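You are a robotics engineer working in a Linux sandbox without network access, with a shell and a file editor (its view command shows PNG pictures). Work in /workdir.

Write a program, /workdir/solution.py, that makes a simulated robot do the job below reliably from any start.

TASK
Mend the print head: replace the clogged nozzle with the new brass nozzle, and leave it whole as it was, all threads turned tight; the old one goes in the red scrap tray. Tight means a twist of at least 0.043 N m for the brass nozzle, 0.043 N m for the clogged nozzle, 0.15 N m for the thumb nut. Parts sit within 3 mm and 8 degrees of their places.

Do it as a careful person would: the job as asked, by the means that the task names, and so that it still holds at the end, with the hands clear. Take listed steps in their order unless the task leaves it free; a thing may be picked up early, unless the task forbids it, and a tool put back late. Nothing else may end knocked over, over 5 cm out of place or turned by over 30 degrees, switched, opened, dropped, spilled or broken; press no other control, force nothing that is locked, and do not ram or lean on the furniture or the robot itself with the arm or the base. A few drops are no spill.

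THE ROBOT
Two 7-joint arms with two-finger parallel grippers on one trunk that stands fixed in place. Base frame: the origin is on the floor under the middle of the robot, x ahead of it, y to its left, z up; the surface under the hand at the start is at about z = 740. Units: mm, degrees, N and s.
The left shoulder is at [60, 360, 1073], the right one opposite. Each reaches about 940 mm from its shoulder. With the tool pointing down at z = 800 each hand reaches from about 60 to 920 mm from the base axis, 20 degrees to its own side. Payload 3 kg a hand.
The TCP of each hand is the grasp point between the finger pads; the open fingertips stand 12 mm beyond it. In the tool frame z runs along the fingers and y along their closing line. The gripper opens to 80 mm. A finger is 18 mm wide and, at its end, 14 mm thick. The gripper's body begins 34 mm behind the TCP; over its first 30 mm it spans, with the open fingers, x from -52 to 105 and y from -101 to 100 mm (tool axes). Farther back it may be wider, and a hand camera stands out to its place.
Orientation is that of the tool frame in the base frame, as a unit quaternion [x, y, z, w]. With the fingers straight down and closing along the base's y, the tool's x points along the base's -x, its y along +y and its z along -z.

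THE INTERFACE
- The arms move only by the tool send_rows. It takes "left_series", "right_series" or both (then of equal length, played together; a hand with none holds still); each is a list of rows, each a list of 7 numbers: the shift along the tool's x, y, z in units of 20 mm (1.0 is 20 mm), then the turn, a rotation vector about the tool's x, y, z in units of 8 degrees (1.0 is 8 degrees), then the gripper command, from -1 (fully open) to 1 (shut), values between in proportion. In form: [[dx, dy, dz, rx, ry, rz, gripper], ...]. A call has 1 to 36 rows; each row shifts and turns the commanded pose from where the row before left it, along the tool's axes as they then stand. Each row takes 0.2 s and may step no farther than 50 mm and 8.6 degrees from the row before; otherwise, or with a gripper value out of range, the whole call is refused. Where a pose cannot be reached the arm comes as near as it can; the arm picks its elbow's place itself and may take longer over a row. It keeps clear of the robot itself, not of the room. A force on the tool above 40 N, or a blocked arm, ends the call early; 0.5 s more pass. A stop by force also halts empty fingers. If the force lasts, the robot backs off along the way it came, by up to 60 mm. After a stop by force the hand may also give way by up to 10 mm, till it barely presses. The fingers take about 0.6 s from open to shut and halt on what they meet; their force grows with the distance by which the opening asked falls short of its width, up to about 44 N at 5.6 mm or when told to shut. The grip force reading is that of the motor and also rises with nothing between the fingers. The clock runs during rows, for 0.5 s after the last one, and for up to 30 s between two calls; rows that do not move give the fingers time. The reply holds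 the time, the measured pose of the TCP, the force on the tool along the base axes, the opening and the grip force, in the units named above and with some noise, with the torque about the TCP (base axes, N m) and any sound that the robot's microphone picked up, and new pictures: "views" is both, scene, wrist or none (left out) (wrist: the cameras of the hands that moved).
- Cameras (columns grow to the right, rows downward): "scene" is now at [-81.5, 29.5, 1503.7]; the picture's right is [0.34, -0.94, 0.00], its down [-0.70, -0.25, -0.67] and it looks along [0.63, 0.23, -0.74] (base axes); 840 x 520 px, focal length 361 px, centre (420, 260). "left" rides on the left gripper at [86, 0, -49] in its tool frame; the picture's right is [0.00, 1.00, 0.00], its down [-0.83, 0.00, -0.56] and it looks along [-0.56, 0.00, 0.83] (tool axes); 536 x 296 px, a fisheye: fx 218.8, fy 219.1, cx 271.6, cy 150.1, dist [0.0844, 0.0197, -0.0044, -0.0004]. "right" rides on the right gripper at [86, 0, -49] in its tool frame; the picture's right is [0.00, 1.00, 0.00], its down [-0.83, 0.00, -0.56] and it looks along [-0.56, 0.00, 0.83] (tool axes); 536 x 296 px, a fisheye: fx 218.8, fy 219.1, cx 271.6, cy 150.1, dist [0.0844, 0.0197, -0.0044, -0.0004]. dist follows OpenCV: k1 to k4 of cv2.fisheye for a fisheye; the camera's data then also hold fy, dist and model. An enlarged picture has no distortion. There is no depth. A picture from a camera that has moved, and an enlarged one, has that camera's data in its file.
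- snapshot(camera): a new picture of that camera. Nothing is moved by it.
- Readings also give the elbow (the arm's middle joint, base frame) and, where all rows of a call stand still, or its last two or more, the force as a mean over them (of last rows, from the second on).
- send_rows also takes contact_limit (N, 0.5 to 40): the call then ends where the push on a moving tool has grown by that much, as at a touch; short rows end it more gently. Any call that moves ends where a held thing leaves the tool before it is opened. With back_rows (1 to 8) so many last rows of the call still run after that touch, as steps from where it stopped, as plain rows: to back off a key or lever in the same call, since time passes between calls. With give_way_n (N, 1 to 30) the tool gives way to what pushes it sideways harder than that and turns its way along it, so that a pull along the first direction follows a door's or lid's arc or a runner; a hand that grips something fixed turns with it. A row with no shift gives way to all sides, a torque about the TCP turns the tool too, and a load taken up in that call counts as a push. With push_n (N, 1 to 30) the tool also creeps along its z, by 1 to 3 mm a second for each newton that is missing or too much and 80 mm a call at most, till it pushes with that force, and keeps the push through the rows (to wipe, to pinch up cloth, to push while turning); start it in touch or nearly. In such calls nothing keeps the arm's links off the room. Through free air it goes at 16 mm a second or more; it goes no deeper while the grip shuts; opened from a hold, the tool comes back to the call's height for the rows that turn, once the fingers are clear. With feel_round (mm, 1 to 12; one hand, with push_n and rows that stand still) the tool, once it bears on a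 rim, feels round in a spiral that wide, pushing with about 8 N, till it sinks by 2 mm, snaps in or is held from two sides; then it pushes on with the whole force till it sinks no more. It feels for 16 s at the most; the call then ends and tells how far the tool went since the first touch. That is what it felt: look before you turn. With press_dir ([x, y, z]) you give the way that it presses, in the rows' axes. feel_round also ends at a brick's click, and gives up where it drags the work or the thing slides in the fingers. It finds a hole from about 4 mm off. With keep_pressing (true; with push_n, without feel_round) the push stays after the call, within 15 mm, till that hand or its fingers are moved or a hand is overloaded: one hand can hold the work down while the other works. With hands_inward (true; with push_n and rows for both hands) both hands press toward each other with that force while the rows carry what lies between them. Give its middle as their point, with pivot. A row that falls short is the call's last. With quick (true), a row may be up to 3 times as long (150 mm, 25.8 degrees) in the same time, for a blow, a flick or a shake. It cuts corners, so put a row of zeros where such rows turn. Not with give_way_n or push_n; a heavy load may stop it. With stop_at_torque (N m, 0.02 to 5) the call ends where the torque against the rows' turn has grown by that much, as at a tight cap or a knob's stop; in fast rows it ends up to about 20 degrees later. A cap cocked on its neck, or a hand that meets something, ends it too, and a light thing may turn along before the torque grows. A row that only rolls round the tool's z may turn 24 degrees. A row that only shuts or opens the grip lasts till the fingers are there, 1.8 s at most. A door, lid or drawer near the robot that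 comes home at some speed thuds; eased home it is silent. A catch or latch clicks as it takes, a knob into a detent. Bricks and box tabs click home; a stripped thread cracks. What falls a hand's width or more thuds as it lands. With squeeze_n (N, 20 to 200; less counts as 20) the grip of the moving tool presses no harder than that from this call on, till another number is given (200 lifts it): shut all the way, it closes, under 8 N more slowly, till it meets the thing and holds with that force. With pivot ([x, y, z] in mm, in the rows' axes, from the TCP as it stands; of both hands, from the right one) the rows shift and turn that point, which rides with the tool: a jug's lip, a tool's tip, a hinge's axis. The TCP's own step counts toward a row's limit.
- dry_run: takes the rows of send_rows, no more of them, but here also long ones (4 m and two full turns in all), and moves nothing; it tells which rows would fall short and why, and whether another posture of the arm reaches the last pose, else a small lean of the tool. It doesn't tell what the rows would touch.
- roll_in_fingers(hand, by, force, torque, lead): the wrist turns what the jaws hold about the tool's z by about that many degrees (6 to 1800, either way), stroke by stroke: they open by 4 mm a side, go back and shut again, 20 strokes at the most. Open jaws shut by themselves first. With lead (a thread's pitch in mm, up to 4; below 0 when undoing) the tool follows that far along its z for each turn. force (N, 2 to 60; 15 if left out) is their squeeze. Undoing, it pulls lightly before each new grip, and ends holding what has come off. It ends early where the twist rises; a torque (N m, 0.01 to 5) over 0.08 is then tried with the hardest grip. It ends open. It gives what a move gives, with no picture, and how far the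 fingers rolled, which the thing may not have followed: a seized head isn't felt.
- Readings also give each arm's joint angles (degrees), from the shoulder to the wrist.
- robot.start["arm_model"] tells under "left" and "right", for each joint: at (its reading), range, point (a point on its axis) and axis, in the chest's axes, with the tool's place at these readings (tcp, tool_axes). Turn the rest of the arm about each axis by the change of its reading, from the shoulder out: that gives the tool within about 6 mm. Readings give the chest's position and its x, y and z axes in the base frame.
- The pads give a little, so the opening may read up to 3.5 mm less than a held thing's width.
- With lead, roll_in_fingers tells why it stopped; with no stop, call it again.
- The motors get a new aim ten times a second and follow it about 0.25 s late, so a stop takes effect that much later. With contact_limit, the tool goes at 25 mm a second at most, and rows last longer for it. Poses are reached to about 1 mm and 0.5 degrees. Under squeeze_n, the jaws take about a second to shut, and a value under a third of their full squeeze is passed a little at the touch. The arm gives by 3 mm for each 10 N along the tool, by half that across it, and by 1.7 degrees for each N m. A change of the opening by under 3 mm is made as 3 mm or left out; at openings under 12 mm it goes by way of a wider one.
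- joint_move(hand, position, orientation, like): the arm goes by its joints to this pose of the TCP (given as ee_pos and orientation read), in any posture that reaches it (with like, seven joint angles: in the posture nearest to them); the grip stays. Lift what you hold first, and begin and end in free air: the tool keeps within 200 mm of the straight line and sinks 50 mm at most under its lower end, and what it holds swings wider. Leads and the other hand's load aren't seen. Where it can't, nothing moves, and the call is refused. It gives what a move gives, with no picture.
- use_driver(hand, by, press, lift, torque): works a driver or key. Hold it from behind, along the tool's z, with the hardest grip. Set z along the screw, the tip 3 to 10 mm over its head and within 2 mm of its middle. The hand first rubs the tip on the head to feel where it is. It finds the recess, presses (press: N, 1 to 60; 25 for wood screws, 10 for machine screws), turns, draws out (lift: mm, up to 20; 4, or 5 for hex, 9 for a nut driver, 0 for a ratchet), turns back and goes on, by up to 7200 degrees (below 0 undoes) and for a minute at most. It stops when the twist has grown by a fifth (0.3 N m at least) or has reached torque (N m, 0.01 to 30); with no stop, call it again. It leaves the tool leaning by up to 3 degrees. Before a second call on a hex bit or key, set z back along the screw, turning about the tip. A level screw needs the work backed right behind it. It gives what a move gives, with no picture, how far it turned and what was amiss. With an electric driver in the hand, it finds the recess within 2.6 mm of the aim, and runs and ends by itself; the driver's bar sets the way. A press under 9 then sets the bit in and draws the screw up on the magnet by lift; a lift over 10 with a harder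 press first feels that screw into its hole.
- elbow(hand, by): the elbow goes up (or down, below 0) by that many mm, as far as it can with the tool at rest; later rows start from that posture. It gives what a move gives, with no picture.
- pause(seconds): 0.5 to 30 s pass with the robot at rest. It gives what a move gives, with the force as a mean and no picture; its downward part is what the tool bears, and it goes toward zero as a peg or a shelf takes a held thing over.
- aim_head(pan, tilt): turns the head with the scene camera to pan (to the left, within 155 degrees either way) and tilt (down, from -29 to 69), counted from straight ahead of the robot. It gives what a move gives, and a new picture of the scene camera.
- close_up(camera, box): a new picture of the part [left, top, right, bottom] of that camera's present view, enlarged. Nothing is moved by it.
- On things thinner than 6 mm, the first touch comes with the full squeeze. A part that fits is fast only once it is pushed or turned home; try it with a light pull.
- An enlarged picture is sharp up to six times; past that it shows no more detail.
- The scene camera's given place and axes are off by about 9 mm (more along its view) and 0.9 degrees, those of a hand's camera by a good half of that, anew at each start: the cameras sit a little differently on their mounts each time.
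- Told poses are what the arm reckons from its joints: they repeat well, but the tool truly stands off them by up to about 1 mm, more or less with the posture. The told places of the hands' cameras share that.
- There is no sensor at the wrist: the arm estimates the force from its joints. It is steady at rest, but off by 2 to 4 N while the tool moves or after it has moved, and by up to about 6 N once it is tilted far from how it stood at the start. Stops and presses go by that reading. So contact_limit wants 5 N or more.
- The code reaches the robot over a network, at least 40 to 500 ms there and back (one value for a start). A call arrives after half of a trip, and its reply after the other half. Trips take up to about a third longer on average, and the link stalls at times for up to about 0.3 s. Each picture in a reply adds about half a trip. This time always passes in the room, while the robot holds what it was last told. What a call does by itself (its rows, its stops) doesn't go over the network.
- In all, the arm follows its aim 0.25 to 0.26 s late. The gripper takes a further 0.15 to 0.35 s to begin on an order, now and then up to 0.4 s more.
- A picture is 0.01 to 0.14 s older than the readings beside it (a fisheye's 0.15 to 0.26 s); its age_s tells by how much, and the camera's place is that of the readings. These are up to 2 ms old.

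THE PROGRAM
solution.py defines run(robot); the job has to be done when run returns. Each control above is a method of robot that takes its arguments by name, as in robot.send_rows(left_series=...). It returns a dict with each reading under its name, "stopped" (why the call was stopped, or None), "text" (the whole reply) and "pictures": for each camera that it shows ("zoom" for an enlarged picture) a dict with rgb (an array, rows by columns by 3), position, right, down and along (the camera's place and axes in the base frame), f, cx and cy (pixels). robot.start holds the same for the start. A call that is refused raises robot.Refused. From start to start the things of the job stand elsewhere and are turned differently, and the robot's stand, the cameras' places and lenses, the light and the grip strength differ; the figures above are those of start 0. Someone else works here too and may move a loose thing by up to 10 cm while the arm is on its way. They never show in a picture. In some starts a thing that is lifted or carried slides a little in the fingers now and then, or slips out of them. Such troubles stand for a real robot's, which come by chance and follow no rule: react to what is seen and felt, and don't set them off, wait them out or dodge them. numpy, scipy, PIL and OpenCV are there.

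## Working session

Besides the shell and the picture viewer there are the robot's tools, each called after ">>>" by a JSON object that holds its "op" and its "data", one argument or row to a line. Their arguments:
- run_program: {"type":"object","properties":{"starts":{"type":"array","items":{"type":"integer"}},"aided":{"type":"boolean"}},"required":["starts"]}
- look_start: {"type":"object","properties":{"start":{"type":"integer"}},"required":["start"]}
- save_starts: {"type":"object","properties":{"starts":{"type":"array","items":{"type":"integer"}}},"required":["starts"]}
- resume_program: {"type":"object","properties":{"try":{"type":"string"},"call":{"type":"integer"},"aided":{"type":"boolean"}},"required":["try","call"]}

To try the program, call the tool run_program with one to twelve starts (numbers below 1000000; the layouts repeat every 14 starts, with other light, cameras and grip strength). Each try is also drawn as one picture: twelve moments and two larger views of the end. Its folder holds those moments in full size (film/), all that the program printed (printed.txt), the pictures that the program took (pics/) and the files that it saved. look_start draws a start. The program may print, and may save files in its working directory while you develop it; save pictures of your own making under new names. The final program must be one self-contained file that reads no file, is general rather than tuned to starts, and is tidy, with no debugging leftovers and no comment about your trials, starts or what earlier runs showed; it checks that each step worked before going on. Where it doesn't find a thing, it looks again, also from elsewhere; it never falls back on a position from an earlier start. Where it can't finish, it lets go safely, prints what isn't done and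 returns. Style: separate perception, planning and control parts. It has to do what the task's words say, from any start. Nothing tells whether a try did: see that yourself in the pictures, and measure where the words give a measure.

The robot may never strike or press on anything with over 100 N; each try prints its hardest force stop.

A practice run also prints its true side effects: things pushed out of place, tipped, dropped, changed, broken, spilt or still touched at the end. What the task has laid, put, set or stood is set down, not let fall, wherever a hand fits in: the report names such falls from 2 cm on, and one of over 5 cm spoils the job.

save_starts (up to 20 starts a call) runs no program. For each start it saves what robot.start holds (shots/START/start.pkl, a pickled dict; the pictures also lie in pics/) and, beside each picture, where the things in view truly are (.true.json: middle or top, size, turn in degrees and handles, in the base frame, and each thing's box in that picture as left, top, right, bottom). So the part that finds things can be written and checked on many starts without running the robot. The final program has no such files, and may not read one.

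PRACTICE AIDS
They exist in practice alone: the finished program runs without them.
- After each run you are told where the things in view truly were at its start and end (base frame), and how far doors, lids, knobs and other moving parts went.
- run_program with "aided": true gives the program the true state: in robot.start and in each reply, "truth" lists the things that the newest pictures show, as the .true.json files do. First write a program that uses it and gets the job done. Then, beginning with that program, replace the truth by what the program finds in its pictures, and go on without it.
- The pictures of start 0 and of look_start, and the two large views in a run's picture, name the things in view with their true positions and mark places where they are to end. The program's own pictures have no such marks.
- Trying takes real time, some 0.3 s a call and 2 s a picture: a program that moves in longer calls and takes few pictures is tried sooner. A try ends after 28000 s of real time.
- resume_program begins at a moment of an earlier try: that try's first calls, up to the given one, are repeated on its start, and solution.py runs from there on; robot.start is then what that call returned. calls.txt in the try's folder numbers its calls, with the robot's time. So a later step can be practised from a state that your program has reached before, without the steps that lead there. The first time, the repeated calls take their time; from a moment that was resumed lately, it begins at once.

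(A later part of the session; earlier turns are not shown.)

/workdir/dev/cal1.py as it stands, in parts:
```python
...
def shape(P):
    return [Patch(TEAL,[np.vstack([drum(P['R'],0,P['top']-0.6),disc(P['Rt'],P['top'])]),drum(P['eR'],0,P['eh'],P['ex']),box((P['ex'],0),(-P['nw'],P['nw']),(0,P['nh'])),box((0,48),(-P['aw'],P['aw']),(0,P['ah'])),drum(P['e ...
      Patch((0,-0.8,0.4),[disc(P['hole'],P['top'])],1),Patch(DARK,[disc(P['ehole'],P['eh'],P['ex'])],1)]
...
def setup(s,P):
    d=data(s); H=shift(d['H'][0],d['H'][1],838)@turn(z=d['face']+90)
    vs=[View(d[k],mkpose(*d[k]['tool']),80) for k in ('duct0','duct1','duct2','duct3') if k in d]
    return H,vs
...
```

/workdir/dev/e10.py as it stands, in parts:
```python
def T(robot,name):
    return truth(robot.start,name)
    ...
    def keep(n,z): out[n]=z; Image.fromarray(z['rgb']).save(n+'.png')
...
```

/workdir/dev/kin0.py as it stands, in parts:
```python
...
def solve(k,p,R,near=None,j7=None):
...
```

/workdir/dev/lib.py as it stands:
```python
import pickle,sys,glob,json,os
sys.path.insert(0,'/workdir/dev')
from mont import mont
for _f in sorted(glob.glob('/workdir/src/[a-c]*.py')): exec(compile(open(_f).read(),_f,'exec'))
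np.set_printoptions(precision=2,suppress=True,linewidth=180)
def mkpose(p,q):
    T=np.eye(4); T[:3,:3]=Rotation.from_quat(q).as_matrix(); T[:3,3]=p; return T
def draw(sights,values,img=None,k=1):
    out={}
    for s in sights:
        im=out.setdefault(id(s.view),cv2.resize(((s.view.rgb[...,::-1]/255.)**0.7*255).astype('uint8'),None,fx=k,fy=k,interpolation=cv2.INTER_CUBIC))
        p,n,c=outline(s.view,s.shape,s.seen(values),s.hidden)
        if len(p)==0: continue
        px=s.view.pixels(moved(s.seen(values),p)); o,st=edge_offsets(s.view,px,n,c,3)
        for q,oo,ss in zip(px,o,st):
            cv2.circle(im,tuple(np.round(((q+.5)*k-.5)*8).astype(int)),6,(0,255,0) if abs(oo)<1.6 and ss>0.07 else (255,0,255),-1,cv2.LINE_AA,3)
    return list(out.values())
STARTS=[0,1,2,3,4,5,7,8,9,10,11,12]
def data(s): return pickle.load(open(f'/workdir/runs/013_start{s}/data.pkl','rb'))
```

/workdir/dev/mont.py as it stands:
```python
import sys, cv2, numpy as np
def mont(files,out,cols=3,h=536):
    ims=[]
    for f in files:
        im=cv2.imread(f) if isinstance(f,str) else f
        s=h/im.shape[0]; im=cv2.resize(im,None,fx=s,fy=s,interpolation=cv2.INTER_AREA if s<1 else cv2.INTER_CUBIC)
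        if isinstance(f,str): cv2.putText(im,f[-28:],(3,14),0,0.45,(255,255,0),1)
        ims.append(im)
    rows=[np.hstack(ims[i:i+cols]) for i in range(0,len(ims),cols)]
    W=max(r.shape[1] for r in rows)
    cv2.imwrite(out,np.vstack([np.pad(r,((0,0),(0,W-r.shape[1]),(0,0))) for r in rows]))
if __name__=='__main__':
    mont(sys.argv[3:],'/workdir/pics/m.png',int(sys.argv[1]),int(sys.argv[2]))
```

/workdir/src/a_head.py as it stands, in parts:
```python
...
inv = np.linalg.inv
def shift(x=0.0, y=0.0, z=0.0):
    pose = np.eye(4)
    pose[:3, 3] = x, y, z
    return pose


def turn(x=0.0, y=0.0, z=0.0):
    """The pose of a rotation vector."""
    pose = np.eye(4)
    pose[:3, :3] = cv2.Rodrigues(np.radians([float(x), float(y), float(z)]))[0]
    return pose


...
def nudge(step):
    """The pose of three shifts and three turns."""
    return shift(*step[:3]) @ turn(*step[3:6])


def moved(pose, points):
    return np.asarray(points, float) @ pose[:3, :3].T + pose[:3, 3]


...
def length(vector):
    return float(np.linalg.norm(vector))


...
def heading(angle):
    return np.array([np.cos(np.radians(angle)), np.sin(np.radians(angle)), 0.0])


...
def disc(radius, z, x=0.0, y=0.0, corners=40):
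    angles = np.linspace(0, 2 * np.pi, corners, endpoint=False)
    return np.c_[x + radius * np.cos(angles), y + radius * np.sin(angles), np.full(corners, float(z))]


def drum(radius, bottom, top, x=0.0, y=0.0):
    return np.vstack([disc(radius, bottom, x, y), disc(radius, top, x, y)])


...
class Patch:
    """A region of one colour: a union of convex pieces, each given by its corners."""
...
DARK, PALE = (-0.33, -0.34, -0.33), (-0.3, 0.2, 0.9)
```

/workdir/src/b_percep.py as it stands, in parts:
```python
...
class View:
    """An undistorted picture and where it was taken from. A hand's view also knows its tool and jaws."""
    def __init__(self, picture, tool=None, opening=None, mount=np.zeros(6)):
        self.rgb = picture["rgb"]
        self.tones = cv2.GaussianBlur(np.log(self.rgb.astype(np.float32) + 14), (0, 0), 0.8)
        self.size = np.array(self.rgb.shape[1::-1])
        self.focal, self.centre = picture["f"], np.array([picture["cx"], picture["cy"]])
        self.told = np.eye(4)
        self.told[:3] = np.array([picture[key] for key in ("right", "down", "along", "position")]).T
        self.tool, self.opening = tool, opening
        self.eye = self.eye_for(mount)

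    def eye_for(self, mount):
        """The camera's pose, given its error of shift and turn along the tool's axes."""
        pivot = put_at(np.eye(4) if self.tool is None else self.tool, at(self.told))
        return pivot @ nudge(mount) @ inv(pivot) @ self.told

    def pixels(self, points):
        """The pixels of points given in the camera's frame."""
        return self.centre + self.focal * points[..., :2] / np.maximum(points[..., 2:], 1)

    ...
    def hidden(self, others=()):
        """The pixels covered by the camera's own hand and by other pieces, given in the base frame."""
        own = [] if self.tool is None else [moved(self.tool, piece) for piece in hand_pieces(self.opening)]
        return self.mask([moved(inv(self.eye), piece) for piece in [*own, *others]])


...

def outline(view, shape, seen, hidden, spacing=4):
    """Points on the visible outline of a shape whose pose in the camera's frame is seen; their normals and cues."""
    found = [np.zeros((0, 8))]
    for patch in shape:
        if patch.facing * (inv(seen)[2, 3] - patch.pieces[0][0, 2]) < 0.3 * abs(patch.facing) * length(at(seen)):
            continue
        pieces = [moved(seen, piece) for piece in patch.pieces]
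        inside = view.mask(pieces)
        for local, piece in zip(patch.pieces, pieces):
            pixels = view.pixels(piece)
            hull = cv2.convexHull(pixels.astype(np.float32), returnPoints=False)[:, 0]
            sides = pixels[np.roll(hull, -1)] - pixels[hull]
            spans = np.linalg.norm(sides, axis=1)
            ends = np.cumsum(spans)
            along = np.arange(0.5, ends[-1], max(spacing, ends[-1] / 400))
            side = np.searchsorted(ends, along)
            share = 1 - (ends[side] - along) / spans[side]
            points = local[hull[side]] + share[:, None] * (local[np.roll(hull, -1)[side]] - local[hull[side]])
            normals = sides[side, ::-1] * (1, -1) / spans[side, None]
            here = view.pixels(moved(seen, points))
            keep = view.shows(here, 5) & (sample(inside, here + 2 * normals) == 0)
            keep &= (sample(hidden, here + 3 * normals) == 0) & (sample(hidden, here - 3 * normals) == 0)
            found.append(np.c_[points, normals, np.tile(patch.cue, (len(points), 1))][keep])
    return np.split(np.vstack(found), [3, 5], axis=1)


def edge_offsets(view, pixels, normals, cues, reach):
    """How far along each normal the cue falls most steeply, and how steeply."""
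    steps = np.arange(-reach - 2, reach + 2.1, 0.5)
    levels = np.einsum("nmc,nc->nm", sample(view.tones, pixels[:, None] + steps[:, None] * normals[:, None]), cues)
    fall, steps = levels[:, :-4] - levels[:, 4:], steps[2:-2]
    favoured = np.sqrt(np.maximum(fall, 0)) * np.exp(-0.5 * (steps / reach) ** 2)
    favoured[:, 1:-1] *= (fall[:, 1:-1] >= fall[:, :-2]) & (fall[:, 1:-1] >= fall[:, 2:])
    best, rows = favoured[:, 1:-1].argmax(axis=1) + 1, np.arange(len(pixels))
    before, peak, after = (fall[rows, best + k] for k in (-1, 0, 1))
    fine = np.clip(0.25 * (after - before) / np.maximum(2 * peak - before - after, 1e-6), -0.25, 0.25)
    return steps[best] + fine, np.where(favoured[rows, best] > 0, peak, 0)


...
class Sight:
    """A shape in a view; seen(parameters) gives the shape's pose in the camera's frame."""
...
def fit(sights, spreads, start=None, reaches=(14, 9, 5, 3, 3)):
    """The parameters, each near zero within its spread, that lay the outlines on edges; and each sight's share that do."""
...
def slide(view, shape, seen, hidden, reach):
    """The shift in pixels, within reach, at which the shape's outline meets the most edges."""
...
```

View /workdir/pics/m.png

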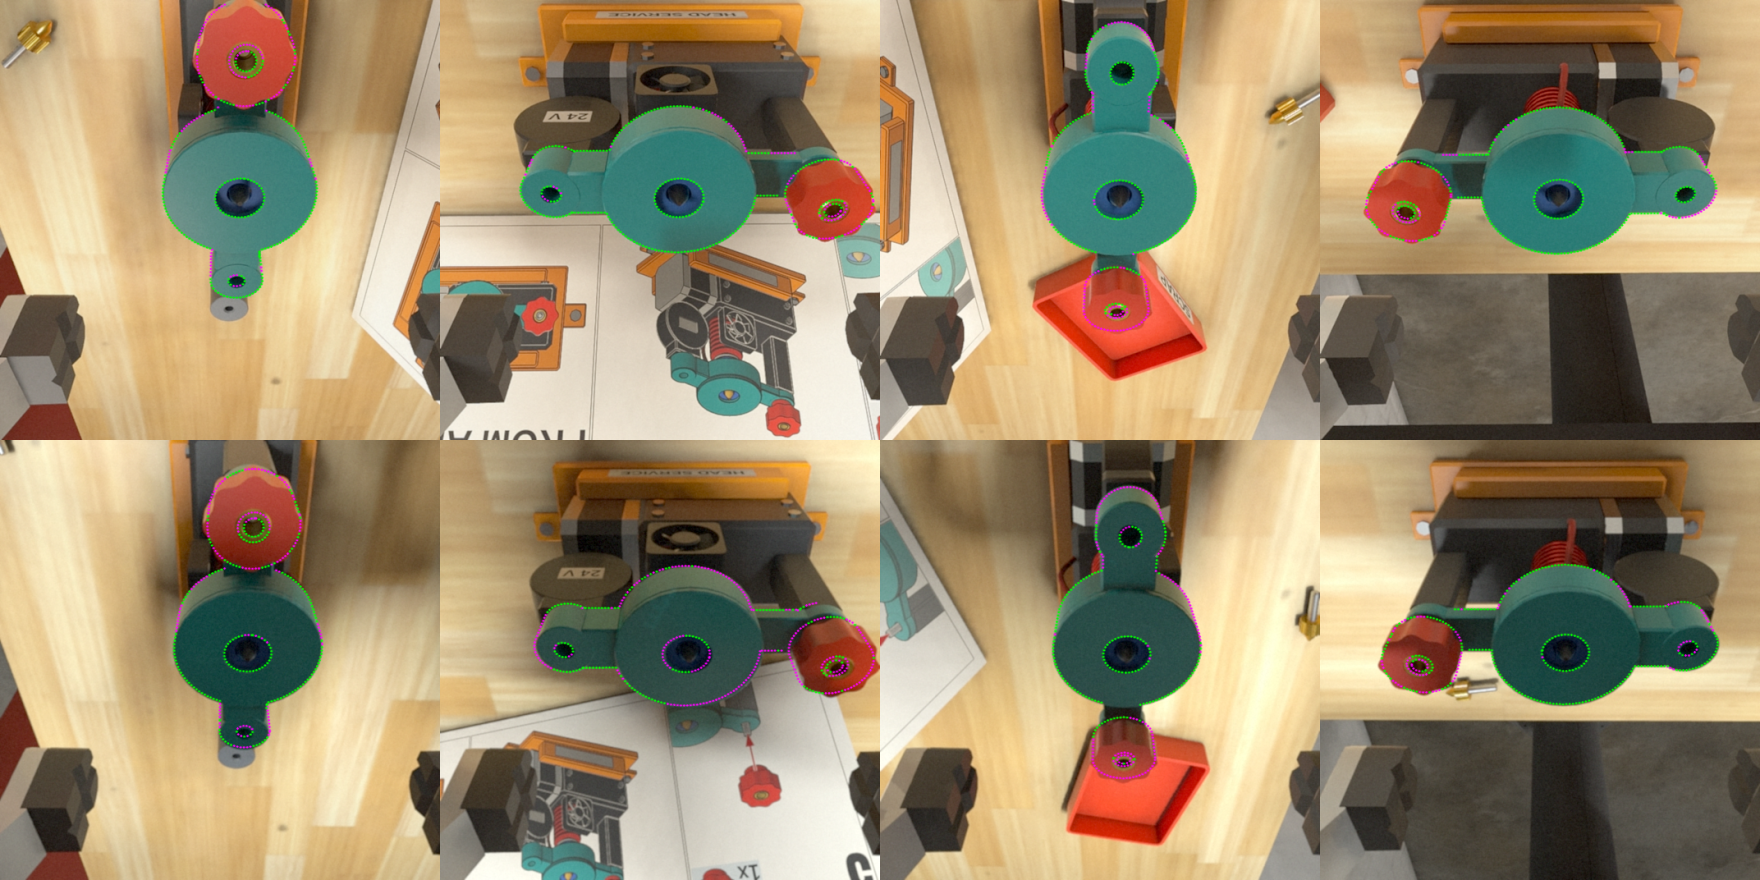

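```bash
cd /workdir; cat >> dev/lib.py <<'E'
def outline_x(view,shapes,seen,hidden):
    """outline of shapes[0], with the same points on each of the other shapes"""
    src=open('/workdir/src/b_percep.py').read()
    global _ox
    if '_ox' not in globals():
        s=src[src.index('def outline('):src.index('def edge_offsets')]
        s=s.replace('def outline(view, shape,','def _ox(view, shape, K,').replace('np.zeros((0, 8))','np.zeros((0,3*K+5))').replace('moved(seen, piece)','moved(seen,piece[:,:3])').replace('moved(seen, points)','moved(seen,points[:,:3])').replace('[3, 5]','[3*K,3*K+2]')
        exec(s,globals())
    merged=[Patch(ps[0].cue,[np.hstack(pc) for pc in zip(*[p.pieces for p in ps])],ps[0].facing) for ps in zip(*shapes)]
    p,n,c=_ox(view,merged,len(shapes),seen,hidden)
    return p.reshape(len(p),len(shapes),3).transpose(1,0,2),n,c
def bundle(P,keys,groups,reach=4,sig=1.0):
    """groups: list of dict(m=values, sp=spreads, sights=fn(P,m)->list of Sight). One Gauss-Newton step on shape and poses."""
    K=len(keys); A=np.eye(K)/sig**2; b=np.zeros(K); keep=[]; tot=[]
    Ps=[P]+[{**P,k:P[k]+0.02} for k in keys]
    for g in groups:
        m=g['m']; sp=np.array(g['sp'],float); fr=np.flatnonzero(sp)
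        SS=g['sights'](P,m); shp=[g['shapes'](p) for p in Ps]; Js=[];Jm=[];r=[];w=[]
        for i,s in enumerate(SS):
            p,n,c=outline_x(s.view,[x[i] for x in shp],s.seen(m),s.hidden)
            if p.shape[1]<5: continue
            f=lambda pts,mm: np.sum(s.view.pixels(moved(s.seen(mm),pts))*n,1)
            o,st=edge_offsets(s.view,s.view.pixels(moved(s.seen(m),p[0])),n,c,reach); b0=f(p[0],m)
            Js.append(np.array([f(x,m)-b0 for x in p[1:]]).T/0.02); Jm.append(np.array([f(p[0],m+0.02*np.eye(len(m))[k])-b0 for k in fr]).T/0.02)
            r.append(-o); w.append(np.clip((st-.04)/.12,0,1)/(1+(o/(reach/3))**2)**2/4)
        Js,Jm,r,w=map(np.concatenate,(Js,Jm,r,w)); tot.append(np.abs(r))
        Amm=Jm.T@(w[:,None]*Jm)+np.diag(sp[fr]**-2); Asm=Js.T@(w[:,None]*Jm); bm=Jm.T@(w*r)+m[fr]/sp[fr]**2
        A+=Js.T@(w[:,None]*Js)-Asm@np.linalg.solve(Amm,Asm.T); b+=Js.T@(w*r)-Asm@np.linalg.solve(Amm,bm); keep.append((Amm,Asm,bm,fr))
    ds=-np.linalg.solve(A,b)
    for g,(Amm,Asm,bm,fr) in zip(groups,keep): g['m'][fr]-=np.linalg.solve(Amm,bm+Asm.T@ds)
    return {**P,**{k:P[k]+d for k,d in zip(keys,ds)}},np.median(np.concatenate(tot))
def fmt(P): return ' '.join(f'{k}={v:.2f}' for k,v in P.items())
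E
cat > dev/cal2.py <<'E'
exec(open('/workdir/dev/cal1.py').read().split("if __name__")[0])
P.update(lr=3.5,core=11.3,nR=13,nw=7.5,nx=48,Rt=24.4)
def nut(P):
    lobes=[np.vstack([disc(P['lr'],z,*((P['nR']-P['lr'])*heading(a)[:2]),corners=16) for z in (P['n0'],P['n1'])]) for a in range(0,360,45)]
    return [Patch(RED,[drum(P['core'],P['n0'],P['n1'])]+lobes),Patch((-0.5,1,-0.5),[disc(P['ring'],P['n1'])],1),Patch(DARK,[disc(P['nhole'],P['n1'])],1)]
def sights_for(H,vs,P,m):
    S=[]
    for i,v in enumerate(vs):
        v.eye=v.eye_for(m[:6]); off=lambda p,i=i: shift(*p[15+3*i:18+3*i])
        seen=lambda p,v=v,off=off: inv(v.eye_for(p[:6]))@off(p)@H@nudge(p[6:12])
        S+=[Sight(v,shape(P),seen,v.hidden([moved(H@nudge(m[6:12]),drum(13.5,6,23,48))])),Sight(v,nut(P),lambda p,seen=seen: seen(p)@shift(48+p[13],p[14])@turn(z=p[12]),v.hidden())]
    return S
if __name__=='__main__':
    M=pickle.load(open('/workdir/dev/M.pkl','rb')); G=[]
    for s in STARTS:
        H,vs=setup(s,P); sp=[4,4,4,.5,.5,.5,3,3,0,0,0,2,30,.3,.3]+[.1]*12
        best=max((fit(sights_for(H,vs,P,m),sp,m,reaches=(6,4,3)) for m in (np.r_[M[s],a,np.zeros(14)] for a in (-15,0,15))),key=lambda x:x[1].sum())
        G.append(dict(m=best[0],sp=sp,sights=lambda P,m,H=H,vs=vs: sights_for(H,vs,P,m),shapes=lambda P,n=len(vs): [shape(P),nut(P)]*n))
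    keys=[k for k in P if k not in ('top','nx','ex')]
    for it in range(10):
        P,e=bundle(P,keys,G,4 if it<5 else 3); print(round(e,3),end=' ')
    print(fmt(P)); ims=[]
    for s,g in zip(STARTS,G):
        print(s,g['m'][:6],g['m'][[6,7,11,12,13,14]],np.abs(g['m'][15:]).max().round(2))
        if s in (0,5): ims+=draw(g['sights'](P,g['m']),g['m'])
    print(np.mean([g['m'] for g in G],0)[:15])
    pickle.dump((P,{s:g['m'] for s,g in zip(STARTS,G)}),open('/workdir/dev/M2.pkl','wb'))
    mont(ims,'/workdir/pics/m.png',4,440)
E
time python3 dev/cal2.py
```

```text
0.879 0.638 0.554 0.526 0.51 0.499 0.494 0.491 0.488 0.487 R=24.75 Rt=24.26 top=16.50 hole=7.82 ex=-42.00 eR=9.46 eh=14.26 ehole=3.22 nw=8.19 nh=13.37 aw=7.45 ah=5.71 eyeR=9.81 nx=48.00 nR=12.63 n0=12.22 n1=23.13 ring=4.69 nhole=2.75 lr=4.21 core=11.47
0 [-1.22 -6.56 -5.84 -0.33 -0.36  0.14] [ 0.16 -0.28  0.09 -0.14 -0.08 -0.02] 0.12
1 [ 4.51 -0.34 -3.45 -0.57  0.24 -0.01] [-0.   -0.46 -0.43  0.45  0.08 -0.01] 0.06
2 [ 2.19  2.87 -8.72  0.1  -0.37 -0.07] [ 0.1   0.27  0.05  0.46 -0.09 -0.06] 0.17
3 [ 0.23  1.67 -0.83 -0.22  0.07 -0.11] [-0.36 -0.11 -1.05 -0.38  0.07  0.01] 0.06
4 [-1.47 -1.18 -4.81 -0.35  0.17  0.01] [-0.37 -0.15  0.07 -0.38 -0.1  -0.07] 0.14
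5 [ 6.12 -7.44 -7.3   0.59 -0.25  0.17] [ 0.1   0.1   0.13 -0.47  0.23  0.03] 0.14
7 [-0.9  -3.21 -4.13 -0.02  0.24  0.05] [ 0.14 -0.1   0.02 -0.37 -0.14 -0.06] 0.09
8 [ 2.03 -2.12 -2.81 -0.19 -0.06  0.04] [-0.9   0.4  -0.06  0.84 -0.06 -0.04] 0.04
9 [ 2.4  -2.41 -5.48  0.23 -0.09  0.06] [ 0.02  0.11 -0.18 -0.    0.02  0.01] 0.09
10 [ 0.75  4.61 -6.32 -0.48 -0.46 -0.15] [ 0.7   0.32 -0.47 -0.16  0.02  0.03] 0.08
11 [ 2.13 -3.22 -0.69 -0.03  0.15  0.1 ] [-0.27  0.43  0.35  0.34 -0.18 -0.05] 0.13
12 [-0.3  -1.27  3.85 -0.08  0.08  0.08] [-0.37 -1.24  0.48 -0.75 -0.06 -0.01] 0.09
[ 1.37 -1.55 -3.88 -0.11 -0.05  0.03 -0.09 -0.06  0.    0.    0.   -0.09 -0.05 -0.02 -0.02]
real	0m11.490s
user	0m11.290s
sys	0m0.269s
```

```bash
cd /workdir; cat > dev/cal3.py <<'E'
exec(open('/workdir/dev/cal2.py').read().split("if __name__")[0])
P,M=pickle.load(open('/workdir/dev/M2.pkl','rb'))
import re
def raw_tool(c):
    Rc=np.array([c['right'],c['down'],c['along']]).T; a=np.array([-0.562,0,0.827]); a/=length(a)
    Rm=np.array([[0,1,0],np.cross(a,[0,1,0]),a]).T
    T=np.eye(4); T[:3,:3]=Rc@Rm.T; T[:3,3]=c['position']-T[:3,:3]@[85.9,0,-48.2]; return T
F=dict(x0=-9,x1=9,y0=0,y1=10,z0=-7,z1=12)
def pads(F,w): return [Patch(DARK,[box((F['x0'],F['x1']),(s*(w/2+F['y0']),s*(w/2+F['y1'])),(F['z0'],F['z1'])) for s in (-1,1)])]
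if __name__=='__main__':
    ims=[]
    for s in STARTS:
        d=data(s); T=raw_tool(d['over_raw'])
        txt=open(f'/workdir/runs/013_start{s}/printed.txt').read(); w=float(re.search(r'grip 20 (\S+)',txt)[1]); w8=float(re.search(r'grip 80 (\S+)',txt)[1])
        print(s,at(T),w,w8,[ (inv(mkpose(*d[k]['tool']))@np.r_[d[k]['position'],1])[:3] for k in ('duct0','duct2') if k in d])
        if s in (0,2,5,12):
            for k,ww in (('fing20',w),('fing80',80)):
                v=View(d[k],T,ww,M[s][:6]); S=[Sight(v,pads(F,ww),lambda p,v=v: inv(v.eye_for(p))@T,np.zeros((536,536),np.uint8))]
                im=draw(S,M[s][:6],k=2)[0]; ims.append(im[150:700] if k=='fing20' else im[300:850])
    mont(ims,'/workdir/pics/m.png',2,420)
E
python3 dev/cal3.py
```

```text
Traceback (most recent call last):
  File "/workdir/dev/cal3.py", line 1, in <module>
    exec(open('/workdir/dev/cal2.py').read().split("if __name__")[0])
    ~~~~^^^^^^^^^^^^^^^^^^^^^^^^^^^^^^^^^^^^^^^^^^^^^^^^^^^^^^^^^^^^^
  File "<string>", line 1
    exec(open('/workdir/dev/cal1.py').read().split("
                                                   ^
SyntaxError: unterminated string literal (detected at line 1)
```

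View /workdir/pics/m.png

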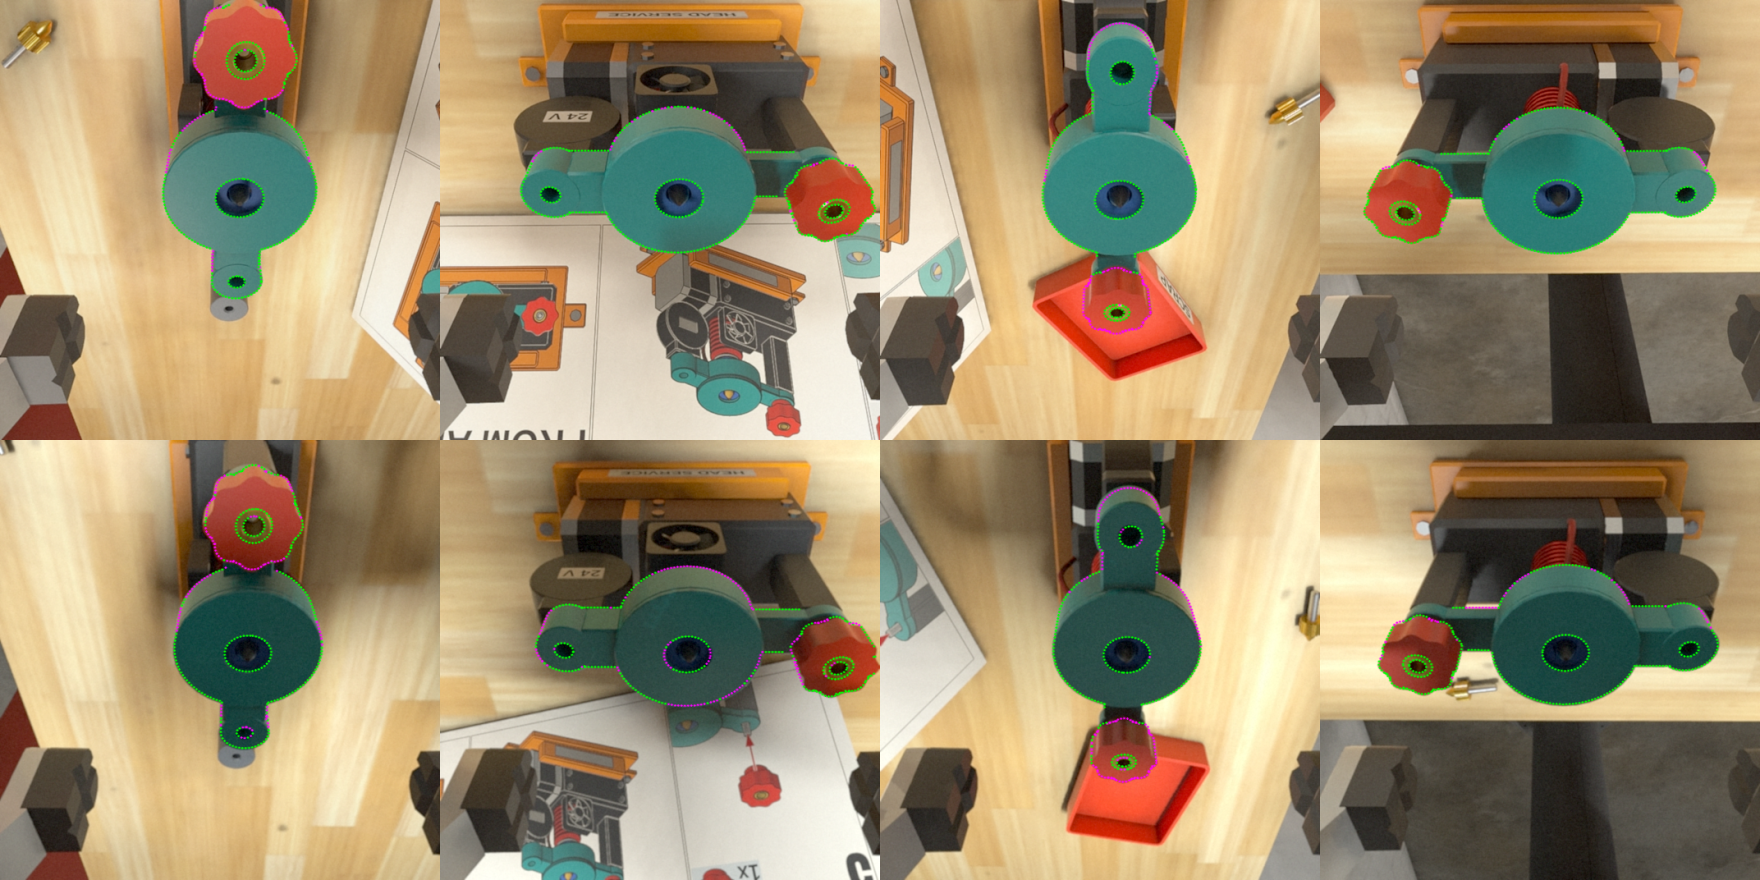

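```bash
cd /workdir; sed -i 's|^exec(open(.*/dev/cal2.py.*|exec(open("/workdir/dev/cal2.py").read().rsplit("if __name__",1)[0])|' dev/cal3.py; python3 dev/cal3.py
```

```text
0 [ 619.92  100.16 1025.01] 20.6 80.0 [array([ 86.07,  -0.05, -48.38]), array([ 86.1 ,   0.11, -48.3 ])]
1 [ 620.35   49.53 1024.44] 20.0 80.0 [array([ 86.1 ,   0.04, -48.3 ])]
2 [ 619.97   99.83 1025.12] 20.3 80.0 [array([ 86.  ,   0.19, -48.27]), array([ 85.89,  -0.27, -48.57])]
3 [ 669.86   -0.25 1025.14] 20.0 79.6 [array([ 86.14,   0.08, -48.06])]
4 [ 670.25   50.   1025.1 ] 19.8 80.0 [array([ 86.  ,   0.09, -48.2 ]), array([ 85.56,   0.24, -48.24])]
5 [ 719.8    49.76 1024.39] 20.1 80.1 [array([ 85.6 ,  -0.28, -48.5 ]), array([ 86.3,   0. , -48.1])]
7 [ 620.46   -0.09 1025.24] 19.4 79.9 [array([ 85.96,  -0.29, -48.24])]
8 [ 620.06   49.9  1024.94] 19.7 79.8 [array([ 86.23,  -0.25, -48.42])]
9 [ 669.96   50.03 1025.45] 19.6 80.0 [array([ 86.24,  -0.4 , -48.56]), array([ 85.96,  -0.08, -48.24])]
10 [ 719.41  100.02 1024.89] 19.8 79.8 [array([ 85.67,  -0.79, -47.78]), array([ 86.13,   0.37, -47.42])]
11 [ 508.95  366.98 1025.02] 19.8 79.9 [array([ 86.03,  -0.64, -48.04])]
12 [ 670.78  -50.38 1025.25] 20.4 80.0 [array([ 85.87,   0.84, -47.88]), array([ 86.07,  -1.1 , -47.74])]
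```

View /workdir/pics/m.png

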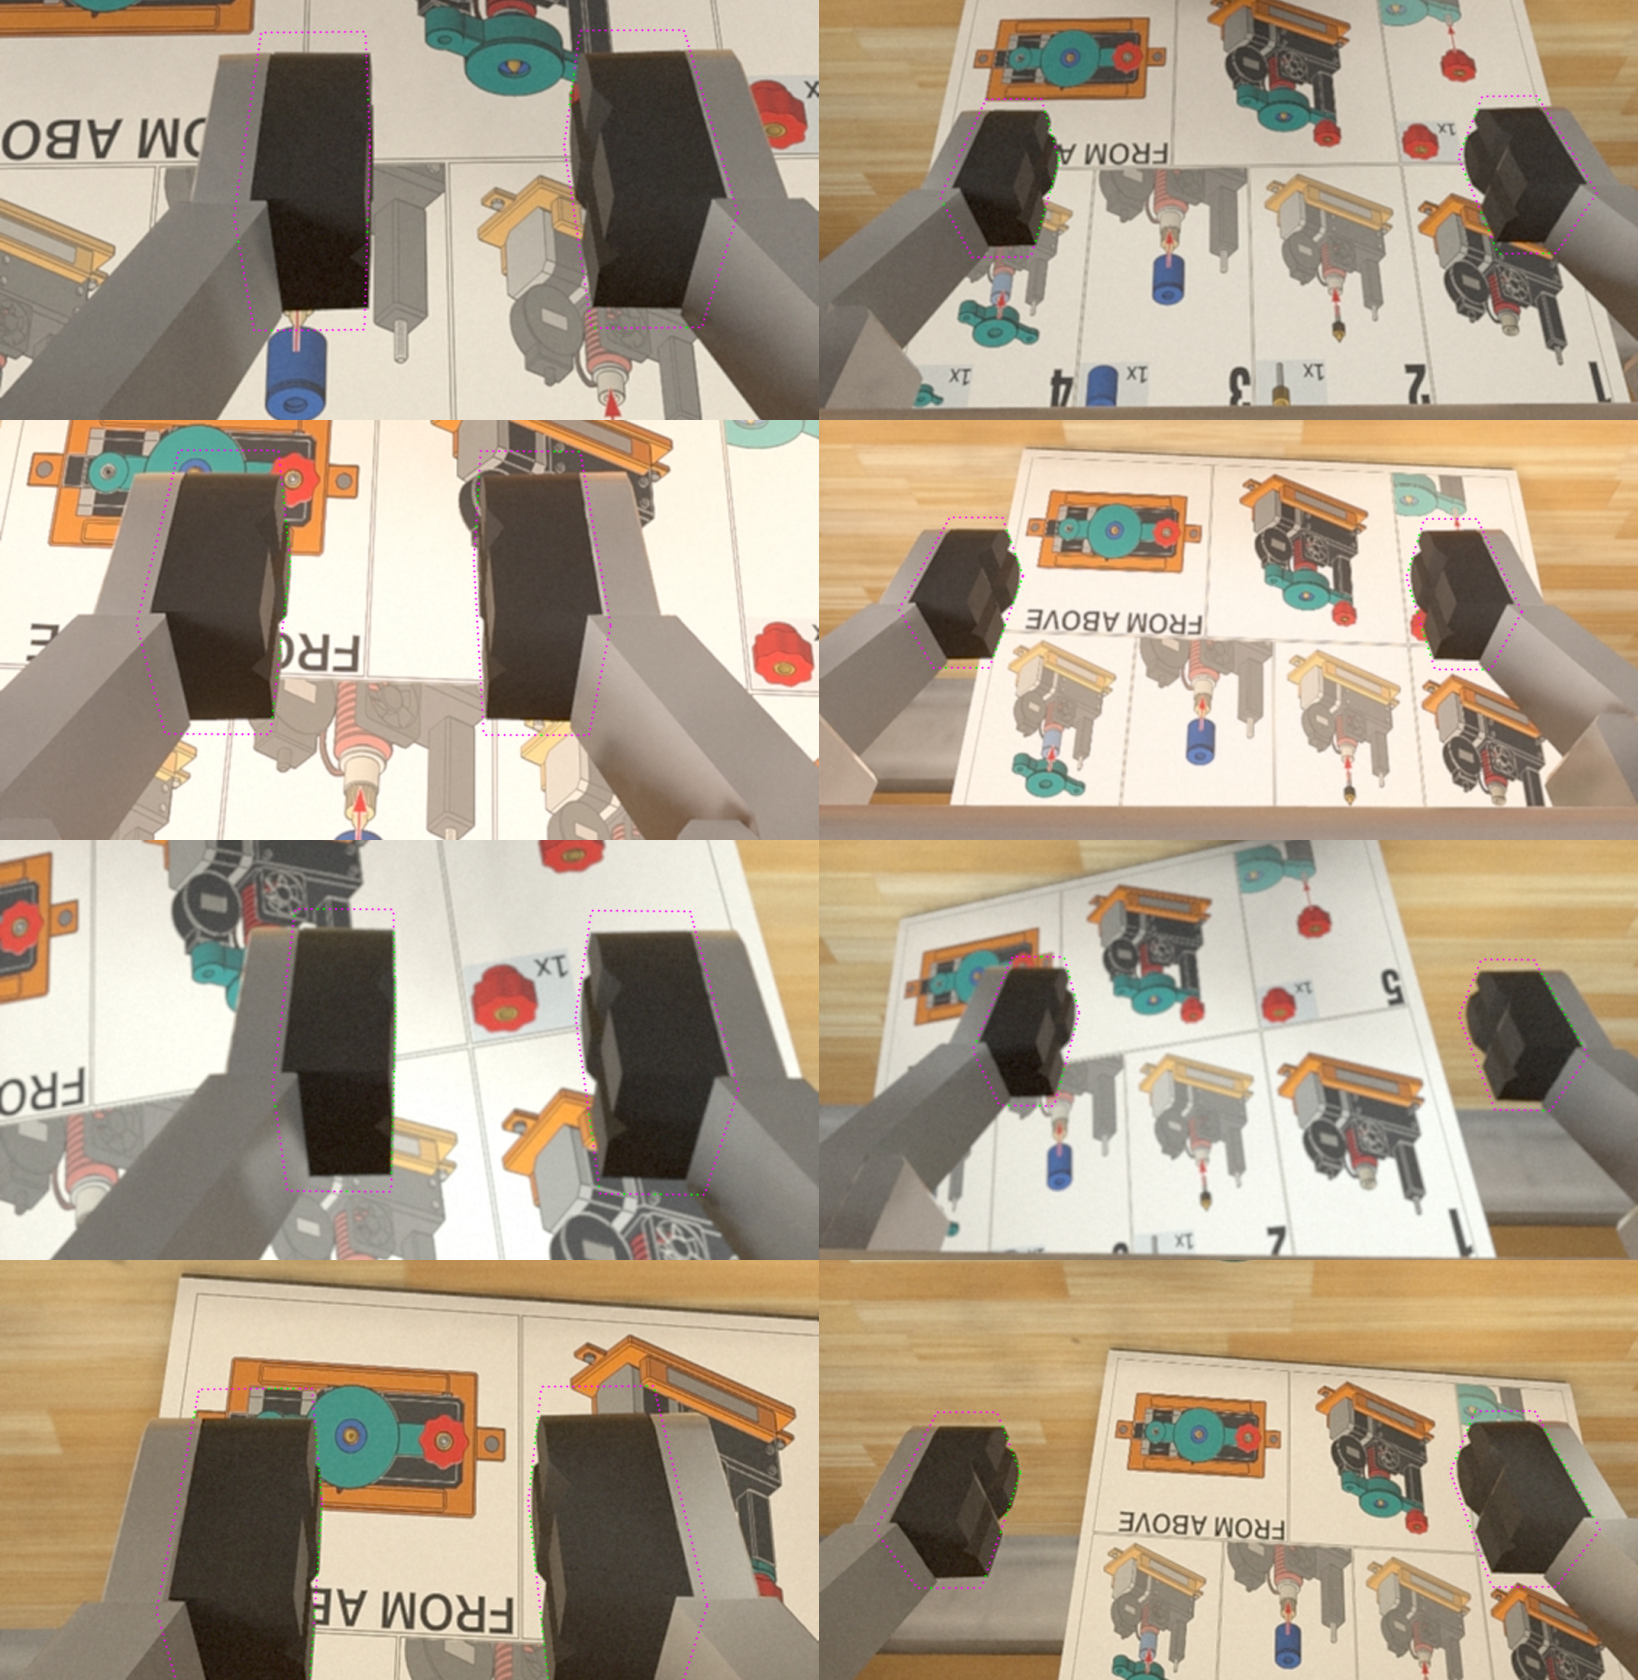

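```bash
cd /workdir; cat > dev/t.py <<'E'
exec(open('/workdir/dev/lib.py').read())
for s in range(14):
    st=pickle.load(open(f'shots/{s}/start.pkl','rb')); o=[]
    for side in ('left','right'):
        T=mkpose(st[side+'_ee_pos'],st[side+'_orientation']); c=st['pictures'][side]
        o+=[moved(inv(T),c['position']), T[:3,:3].T@c['along']*100]
    print(s,*o,st['left_ee_pos'],st['right_ee_pos'],st['head pan, tilt'])
E
python3 dev/t.py; grep -h jm runs/013_start12/printed.txt | cut -c1-200; python3 - <<'E'
import pickle,numpy as np
d=pickle.load(open('/workdir/runs/013_start12/data.pkl','rb'))
for k in ('duct0','duct1','duct2','duct3'): print(d[k]['position'],d[k]['tool'][0])
print(d['H'],d['face'])
E
```

```text
0 [ 86.    0.  -48.2] [-56.33  -0.01  82.63] [ 85.5   0.7 -48.2] [-56.34  -0.03  82.62] [430.4, 291.8, 1050.6] [612.0, -176.5, 1128.6] [19.7, 47.8]
1 [ 86.1    0.1  -48.27] [-56.09  -0.02  82.78] [ 85.2  -0.1 -48.2] [-56.17  -0.09  82.73] [483.2, 226.0, 1057.6] [533.8, -160.3, 1077.3] [2.1, 45.2]
2 [ 85.9   0.1 -48.2] [-56.09  -0.12  82.79] [ 85.1   0.4 -47.9] [-56.11  -0.07  82.78] [550.9, 328.6, 1038.4] [580.0, -119.4, 1044.7] [14.0, 44.7]
3 [ 86.   -0.1 -48. ] [-56.29  -0.14  82.65] [ 86.7   -0.8  -48.07] [-56.28  -0.08  82.66] [591.5, 211.8, 1044.9] [658.4, -211.9, 1088.4] [-13.4, 41.7]
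4 [ 85.7   0.1 -48.1] [-56.24  -0.1   82.69] [ 85.1   0.6 -48.2] [-56.18  -0.16  82.73] [496.6, 210.3, 1072.7] [479.8, -211.4, 1071.4] [-4.0, 40.0]
5 [ 85.7   -0.13 -48.2 ] [-56.24   0.02  82.68] [ 86.4   -0.83 -47.83] [-56.2   -0.06  82.72] [462.0, 307.4, 1142.2] [637.6, -119.8, 1048.5] [11.5, 40.9]
6 [ 85.7    0.13 -48.3 ] [-56.18   0.22  82.73] [ 85.    -0.07 -47.97] [-56.17   0.14  82.73] [628.2, 244.1, 1095.9] [556.0, -269.3, 1079.6] [2.1, 44.2]
7 [ 85.8  -0.3 -48.6] [-56.21  -0.07  82.71] [ 85.4   -0.33 -48.13] [-56.24  -0.13  82.69] [455.9, 245.7, 1070.7] [521.4, -240.9, 1042.4] [2.3, 43.1]
8 [ 86.2    0.13 -48.27] [-56.06   0.09  82.8 ] [ 86.6    0.43 -48.1 ] [-56.18   0.11  82.72] [586.2, 311.2, 1106.6] [610.0, -181.2, 1096.3] [4.2, 43.8]
9 [ 86.    0.3 -48.2] [-56.22   0.07  82.7 ] [ 86.5    1.1  -47.83] [-56.28   0.08  82.67] [577.1, 302.9, 1074.2] [629.1, -209.6, 1083.6] [12.3, 41.6]
10 [ 86.    -0.03 -47.83] [-56.32   0.08  82.64] [ 86.9   0.3 -47.9] [-56.26   0.08  82.68] [483.6, 297.6, 1071.7] [596.4, -203.5, 1053.6] [6.1, 41.1]
11 [ 86.     0.   -48.13] [-56.28  -0.03  82.67] [ 88.5   -0.88 -47.1 ] [-56.26   0.02  82.67] [392.7, 442.4, 1100.9] [478.4, 82.0, 1076.2] [47.6, 35.6]
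12 [ 85.9    0.27 -47.8 ] [-56.3   -0.17  82.65] [ 84.8   0.2 -48. ] [-56.32  -0.07  82.64] [503.0, 169.3, 1045.2] [537.8, -187.7, 1039.4] [7.2, 43.3]
13 [ 86.     0.03 -48.33] [-56.17  -0.01  82.74] [ 85.1   0.  -48.5] [-56.16   0.02  82.74] [639.4, 227.5, 1064.6] [458.3, -234.6, 1130.1] [1.6, 43.9]
jm [ 670.  -50. 1025.] -> [ 669.8  -50.3 1025.2] [0.34 0.   0.11] q [23. 26.  5. 89. -2. 65. 28.] [22.2, 26.3, 5.8, 88.9, -3.1, 65.1, 28.8] dt 7.6 None w 80.0
jm [730. -50. 910.] -> [730.3 -50.8 910. ] [ 0.24  0.08 -0.16] q [ 24.  44.   1.  77.  -0.  59. 115.] [25.9, 44.0, -1.6, 76.9, 1.4, 59.3, 114.0] dt 3.1 None w 80.0
jm [730. -50. 910.] -> [729.8 -50.6 910.1] [ 0.11  0.11 -0.11] q [23. 44.  3. 77. -2. 59. 26.] [22.8, 43.9, 2.8, 77.1, -2.3, 59.2, 25.9] dt 3.8 None w 80.0
jm [730. -50. 910.] -> [730.1 -50.5 910. ] [-0.   -0.16 -0.  ] q [ 21.  44.   5.  77.  -4.  59. -63.] [19.8, 44.0, 6.7, 77.3, -5.2, 58.9, -62.7] dt 3.7 None w 80.0
jm [730. -50. 910.] -> [729.7 -50.3 910.2] [ 0.    0.23 -0.11] q [  20.   44.    6.   77.   -5.   59. -153.] [18.5, 44.1, 8.7, 77.3, -7.1, 59.0, -151.7] dt 3.7 None w 80.0
jm [747.07 -12.39 900.  ] -> [746.8 -12.7 899.8] [0.   0.11 0.23] q [25. 52.  3. 63. -2. 64. 28.] [25.4, 52.3, 2.4, 63.7, -2.0, 64.1, 27.9] dt 5.8 None w 80.0
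jm [747.07 -12.39 900.  ] -> [747.1 -13.1 899.9] [-0.01  0.16  0.02] q [ 24.  52.   4.  63.  -4.  64. -71.] [23.0, 52.5, 6.2, 63.6, -5.6, 64.3, -70.8] dt 4.4 None w 80.0
jm [ 330. -330. 1100.] -> [ 329.4 -330.3 1099.7] [ 0.   -0.23  0.11] q [  3. -54.   3. 159.   3.  75.   4.] [2.0, -54.7, 3.6, 159.2, 3.0, 75.3, 3.5] dt 5.0 None w 80.0
jm [692. 146. 900.] -> [691.6 145.7 899.8] [-0.23  0.    0.  ] q [ 16.  32.   3. 100.  -2.  49.  20.] [15.8, 31.7, 3.4, 99.6, -2.6, 48.8, 20.4] dt 49.0 None w 80.0
[731.1  35.  958. ] [730.3 -50.8 910. ]
[645.  -50.7 958.2] [729.8 -50.6 910.1]
[ 731.2 -136.7  957.5] [730.1 -50.5 910. ]
[816.8 -50.1 958.3] [729.7 -50.3 910.2]
[730. -50. 855.] 0.0
```

```bash
cd /workdir; python3 - <<'E'
import re
p='src/b_percep.py'; s=open(p).read()
s=s.replace('''        self.tool, self.opening = tool, opening
''','''        if tool is not None:
            self.told[:3, 3] = moved(tool, CAMERA_ON_TOOL)
        self.tool, self.opening = tool, opening
''')
open(p,'w').write(s)
open('src/a_head.py','a').write('CAMERA_ON_TOOL = np.array([85.9, 0.0, -48.2])\n')
E
python3 dev/cal1.py >/dev/null; python3 dev/cal2.py; cat > dev/cal4.py <<'E'
exec(open("/workdir/dev/cal3.py").read().rsplit("if __name__",1)[0])
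F=dict(x1=8.7,x0=-8.7,y0=0.2,y1=8.3,z0=-5.5,z1=9,zt=11.5,xt=5.5,yb=7.5)
def pads(F,w):
    return [Patch(DARK,[np.array([(x,s*(w/2+y),z) for x,z,y1 in ((F['x1'],F['z0'],F['y1']),(F['x1'],F['z1'],F['y1']),(F['xt'],F['zt'],F['y1']),(-F['xt'],F['zt'],F['y1']),(F['x0'],F['z1'],F['y1']),(F['x0'],F['z0'],F['yb'])) for y in (F['y0'],y1)]) for s in (-1,1)])]
G=[];Z=np.zeros((536,536),np.uint8)
for s in STARTS:
    d=data(s); T=raw_tool(d['over_raw'])
    vs=[View(d[k],T,ww,M[s][:6]) for k,ww in (('fing20',20),('fing80',80))]
    def sights(F,m,vs=vs,T=T,m0=M[s][:6]): return [Sight(v,pads(F,v.opening),lambda p,v=v: inv(v.eye_for(m0+p))@T,Z) for v in vs]
    G.append(dict(m=np.zeros(6),sp=[.2,.2,.2,.1,.1,.1],sights=sights,shapes=lambda F: [pads(F,20),pads(F,80)],vs=vs,T=T))
for it in range(12):
    F,e=bundle(F,['x1','x0','y0','y1','z0','z1','yb'],G,8 if it<4 else 4,0.3); print(round(e,2),end=' ')
print(fmt(F)); ims=[]
for s,g in zip(STARTS,G):
    out=[]
    for use in ((1,),(0,1)):
        S=[Sight(v,pads(F,v.opening),lambda p,v=v: inv(v.eye_for(p))@g['T'],Z) for v in (g['vs'][i] for i in use)]
        v=S[-1].view; px=slide(v,S[-1].shape,S[-1].seen(np.zeros(6)),Z,66)
        m=np.zeros(6); m[:3]=-g['T'][:3,:3].T@v.told[:3,:3]@np.r_[px*98/v.focal,0]
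        m,q=fit(S,[4,4,4,.4,.4,.4],m,(20,14,9,5,3,3))
        X=moved(g['T'],[0,0,40]); err=g['T'][:3,:3].T@(moved(v.eye_for(m)@inv(v.eye_for(M[s][:6])),X)-X)
        out+=[err,q]
    print(s,g['m'][:3],*out)
    if s in (0,5): ims+=[im[200:800] for im in draw(S,m,k=2)]
mont(ims,'/workdir/pics/m.png',2,420)
E
python3 dev/cal4.py
```

```text
0.874 0.621 0.55 0.522 0.511 0.501 0.497 0.491 0.487 0.487 R=24.76 Rt=24.26 top=16.50 hole=7.82 ex=-42.00 eR=9.47 eh=14.25 ehole=3.22 nw=8.19 nh=13.35 aw=7.46 ah=5.71 eyeR=9.88 nx=48.00 nR=12.63 n0=12.21 n1=23.12 ring=4.70 nhole=2.74 lr=4.27 core=11.50
0 [-1.12 -6.54 -6.02 -0.33 -0.35  0.15] [ 0.08 -0.26  0.09 -0.38 -0.08 -0.02] 0.09
1 [ 4.75 -0.36 -3.44 -0.53  0.21 -0.02] [ 0.02 -0.42 -0.41  0.28  0.08 -0.01] 0.04
2 [ 2.43  2.82 -8.64  0.1  -0.48 -0.08] [-0.03  0.45  0.05  0.55 -0.06 -0.06] 0.17
3 [ 0.42  1.64 -0.72 -0.24  0.1  -0.1 ] [-0.44 -0.01 -1.05 -0.5   0.07 -0.01] 0.04
4 [-1.2  -1.13 -4.59 -0.38  0.08 -0.  ] [-0.63 -0.07  0.07 -0.28 -0.1  -0.07] 0.1
5 [ 6.19 -7.78 -7.42  0.43 -0.25  0.18] [ 0.56 -0.05 -0.01 -0.22  0.12  0.1 ] 0.08
7 [-0.83 -3.76 -4.37 -0.16  0.27  0.04] [ 0.07  0.1  -0.05  0.12 -0.15 -0.05] 0.15
8 [ 2.23 -2.15 -3.04 -0.24 -0.07  0.03] [-1.05  0.18 -0.09  0.92 -0.04 -0.04] 0.08
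9 [ 2.75 -2.76 -5.23  0.14 -0.17  0.05] [-0.09  0.03 -0.2  -0.04  0.04 -0.01] 0.07
10 [ 0.46  4.37 -6.53 -0.62 -0.25 -0.07] [ 0.8  -0.04 -0.57 -0.09 -0.03 -0.  ] 0.18
11 [ 2.27 -3.44 -0.42 -0.18  0.09  0.1 ] [-0.36  0.2   0.26  0.56 -0.19 -0.08] 0.06
12 [-0.18 -1.46  4.16 -0.12  0.1   0.06] [-0.31 -0.16  0.48 -0.56 -0.04 -0.  ] 0.03
[ 1.51 -1.71 -3.85 -0.18 -0.06  0.03 -0.11 -0.    0.    0.    0.   -0.12  0.03 -0.03 -0.02]
2.08 1.13 0.9 0.89 0.86 0.86 0.86 0.85 0.83 0.82 0.81 0.81 x1=9.43 x0=-9.03 y0=0.20 y1=8.94 z0=-5.71 z1=8.59 zt=11.50 xt=5.50 yb=7.96
0 [-0.03 -0.01 -0.18] [ 0.24 -0.06 -0.35] [0.93] [ 0.11 -0.08 -0.34] [0.61 0.92]
1 [-0.08  0.08  0.12] [0.1  0.09 0.12] [0.91] [-0.35 -0.06  0.31] [0.67 0.8 ]
2 [-0.03 -0.04 -0.03] [-3.57 -2.38  3.1 ] [0.43] [ 0.13  0.   -0.06] [0.67 0.93]
3 [-0.07 -0.02 -0.27] [ 0.15 -0.18 -0.58] [0.86] [-0.13 -0.27 -0.49] [0.7  0.86]
4 [-0.03 -0.08 -0.41] [-0.09 -0.08 -0.76] [0.93] [-0.16 -0.19 -0.71] [0.7  0.93]
5 [-0.41  0.03  0.01] [-0.69  0.14  0.09] [0.89] [-0.81  0.07  0.11] [0.75 0.91]
7 [ 0.16  0.18 -0.12] [ 0.05  0.19 -0.18] [0.9] [-0.05  0.18 -0.06] [0.65 0.93]
8 [-0.02  0.01 -0.38] [ 0.06 -0.03 -0.75] [0.91] [ 0.01  0.   -0.69] [0.72 0.93]
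9 [-0.06  0.2  -0.14] [-0.01  0.26 -0.23] [0.92] [-0.12  0.2  -0.21] [0.66 0.92]
10 [ 0.03 -0.1   0.23] [0.26 0.07 0.47] [0.89] [-0.43 -0.32  0.77] [0.75 0.62]
11 [-0.01  0.09 -0.1 ] [ 0.17  0.29 -0.22] [0.91] [-0.24  0.26 -0.01] [0.72 0.9 ]
12 [-0.19 -0.3  -0.3 ] [-0.05 -0.17 -0.74] [0.89] [-0.41 -0.41 -0.51] [0.7  0.77]
```

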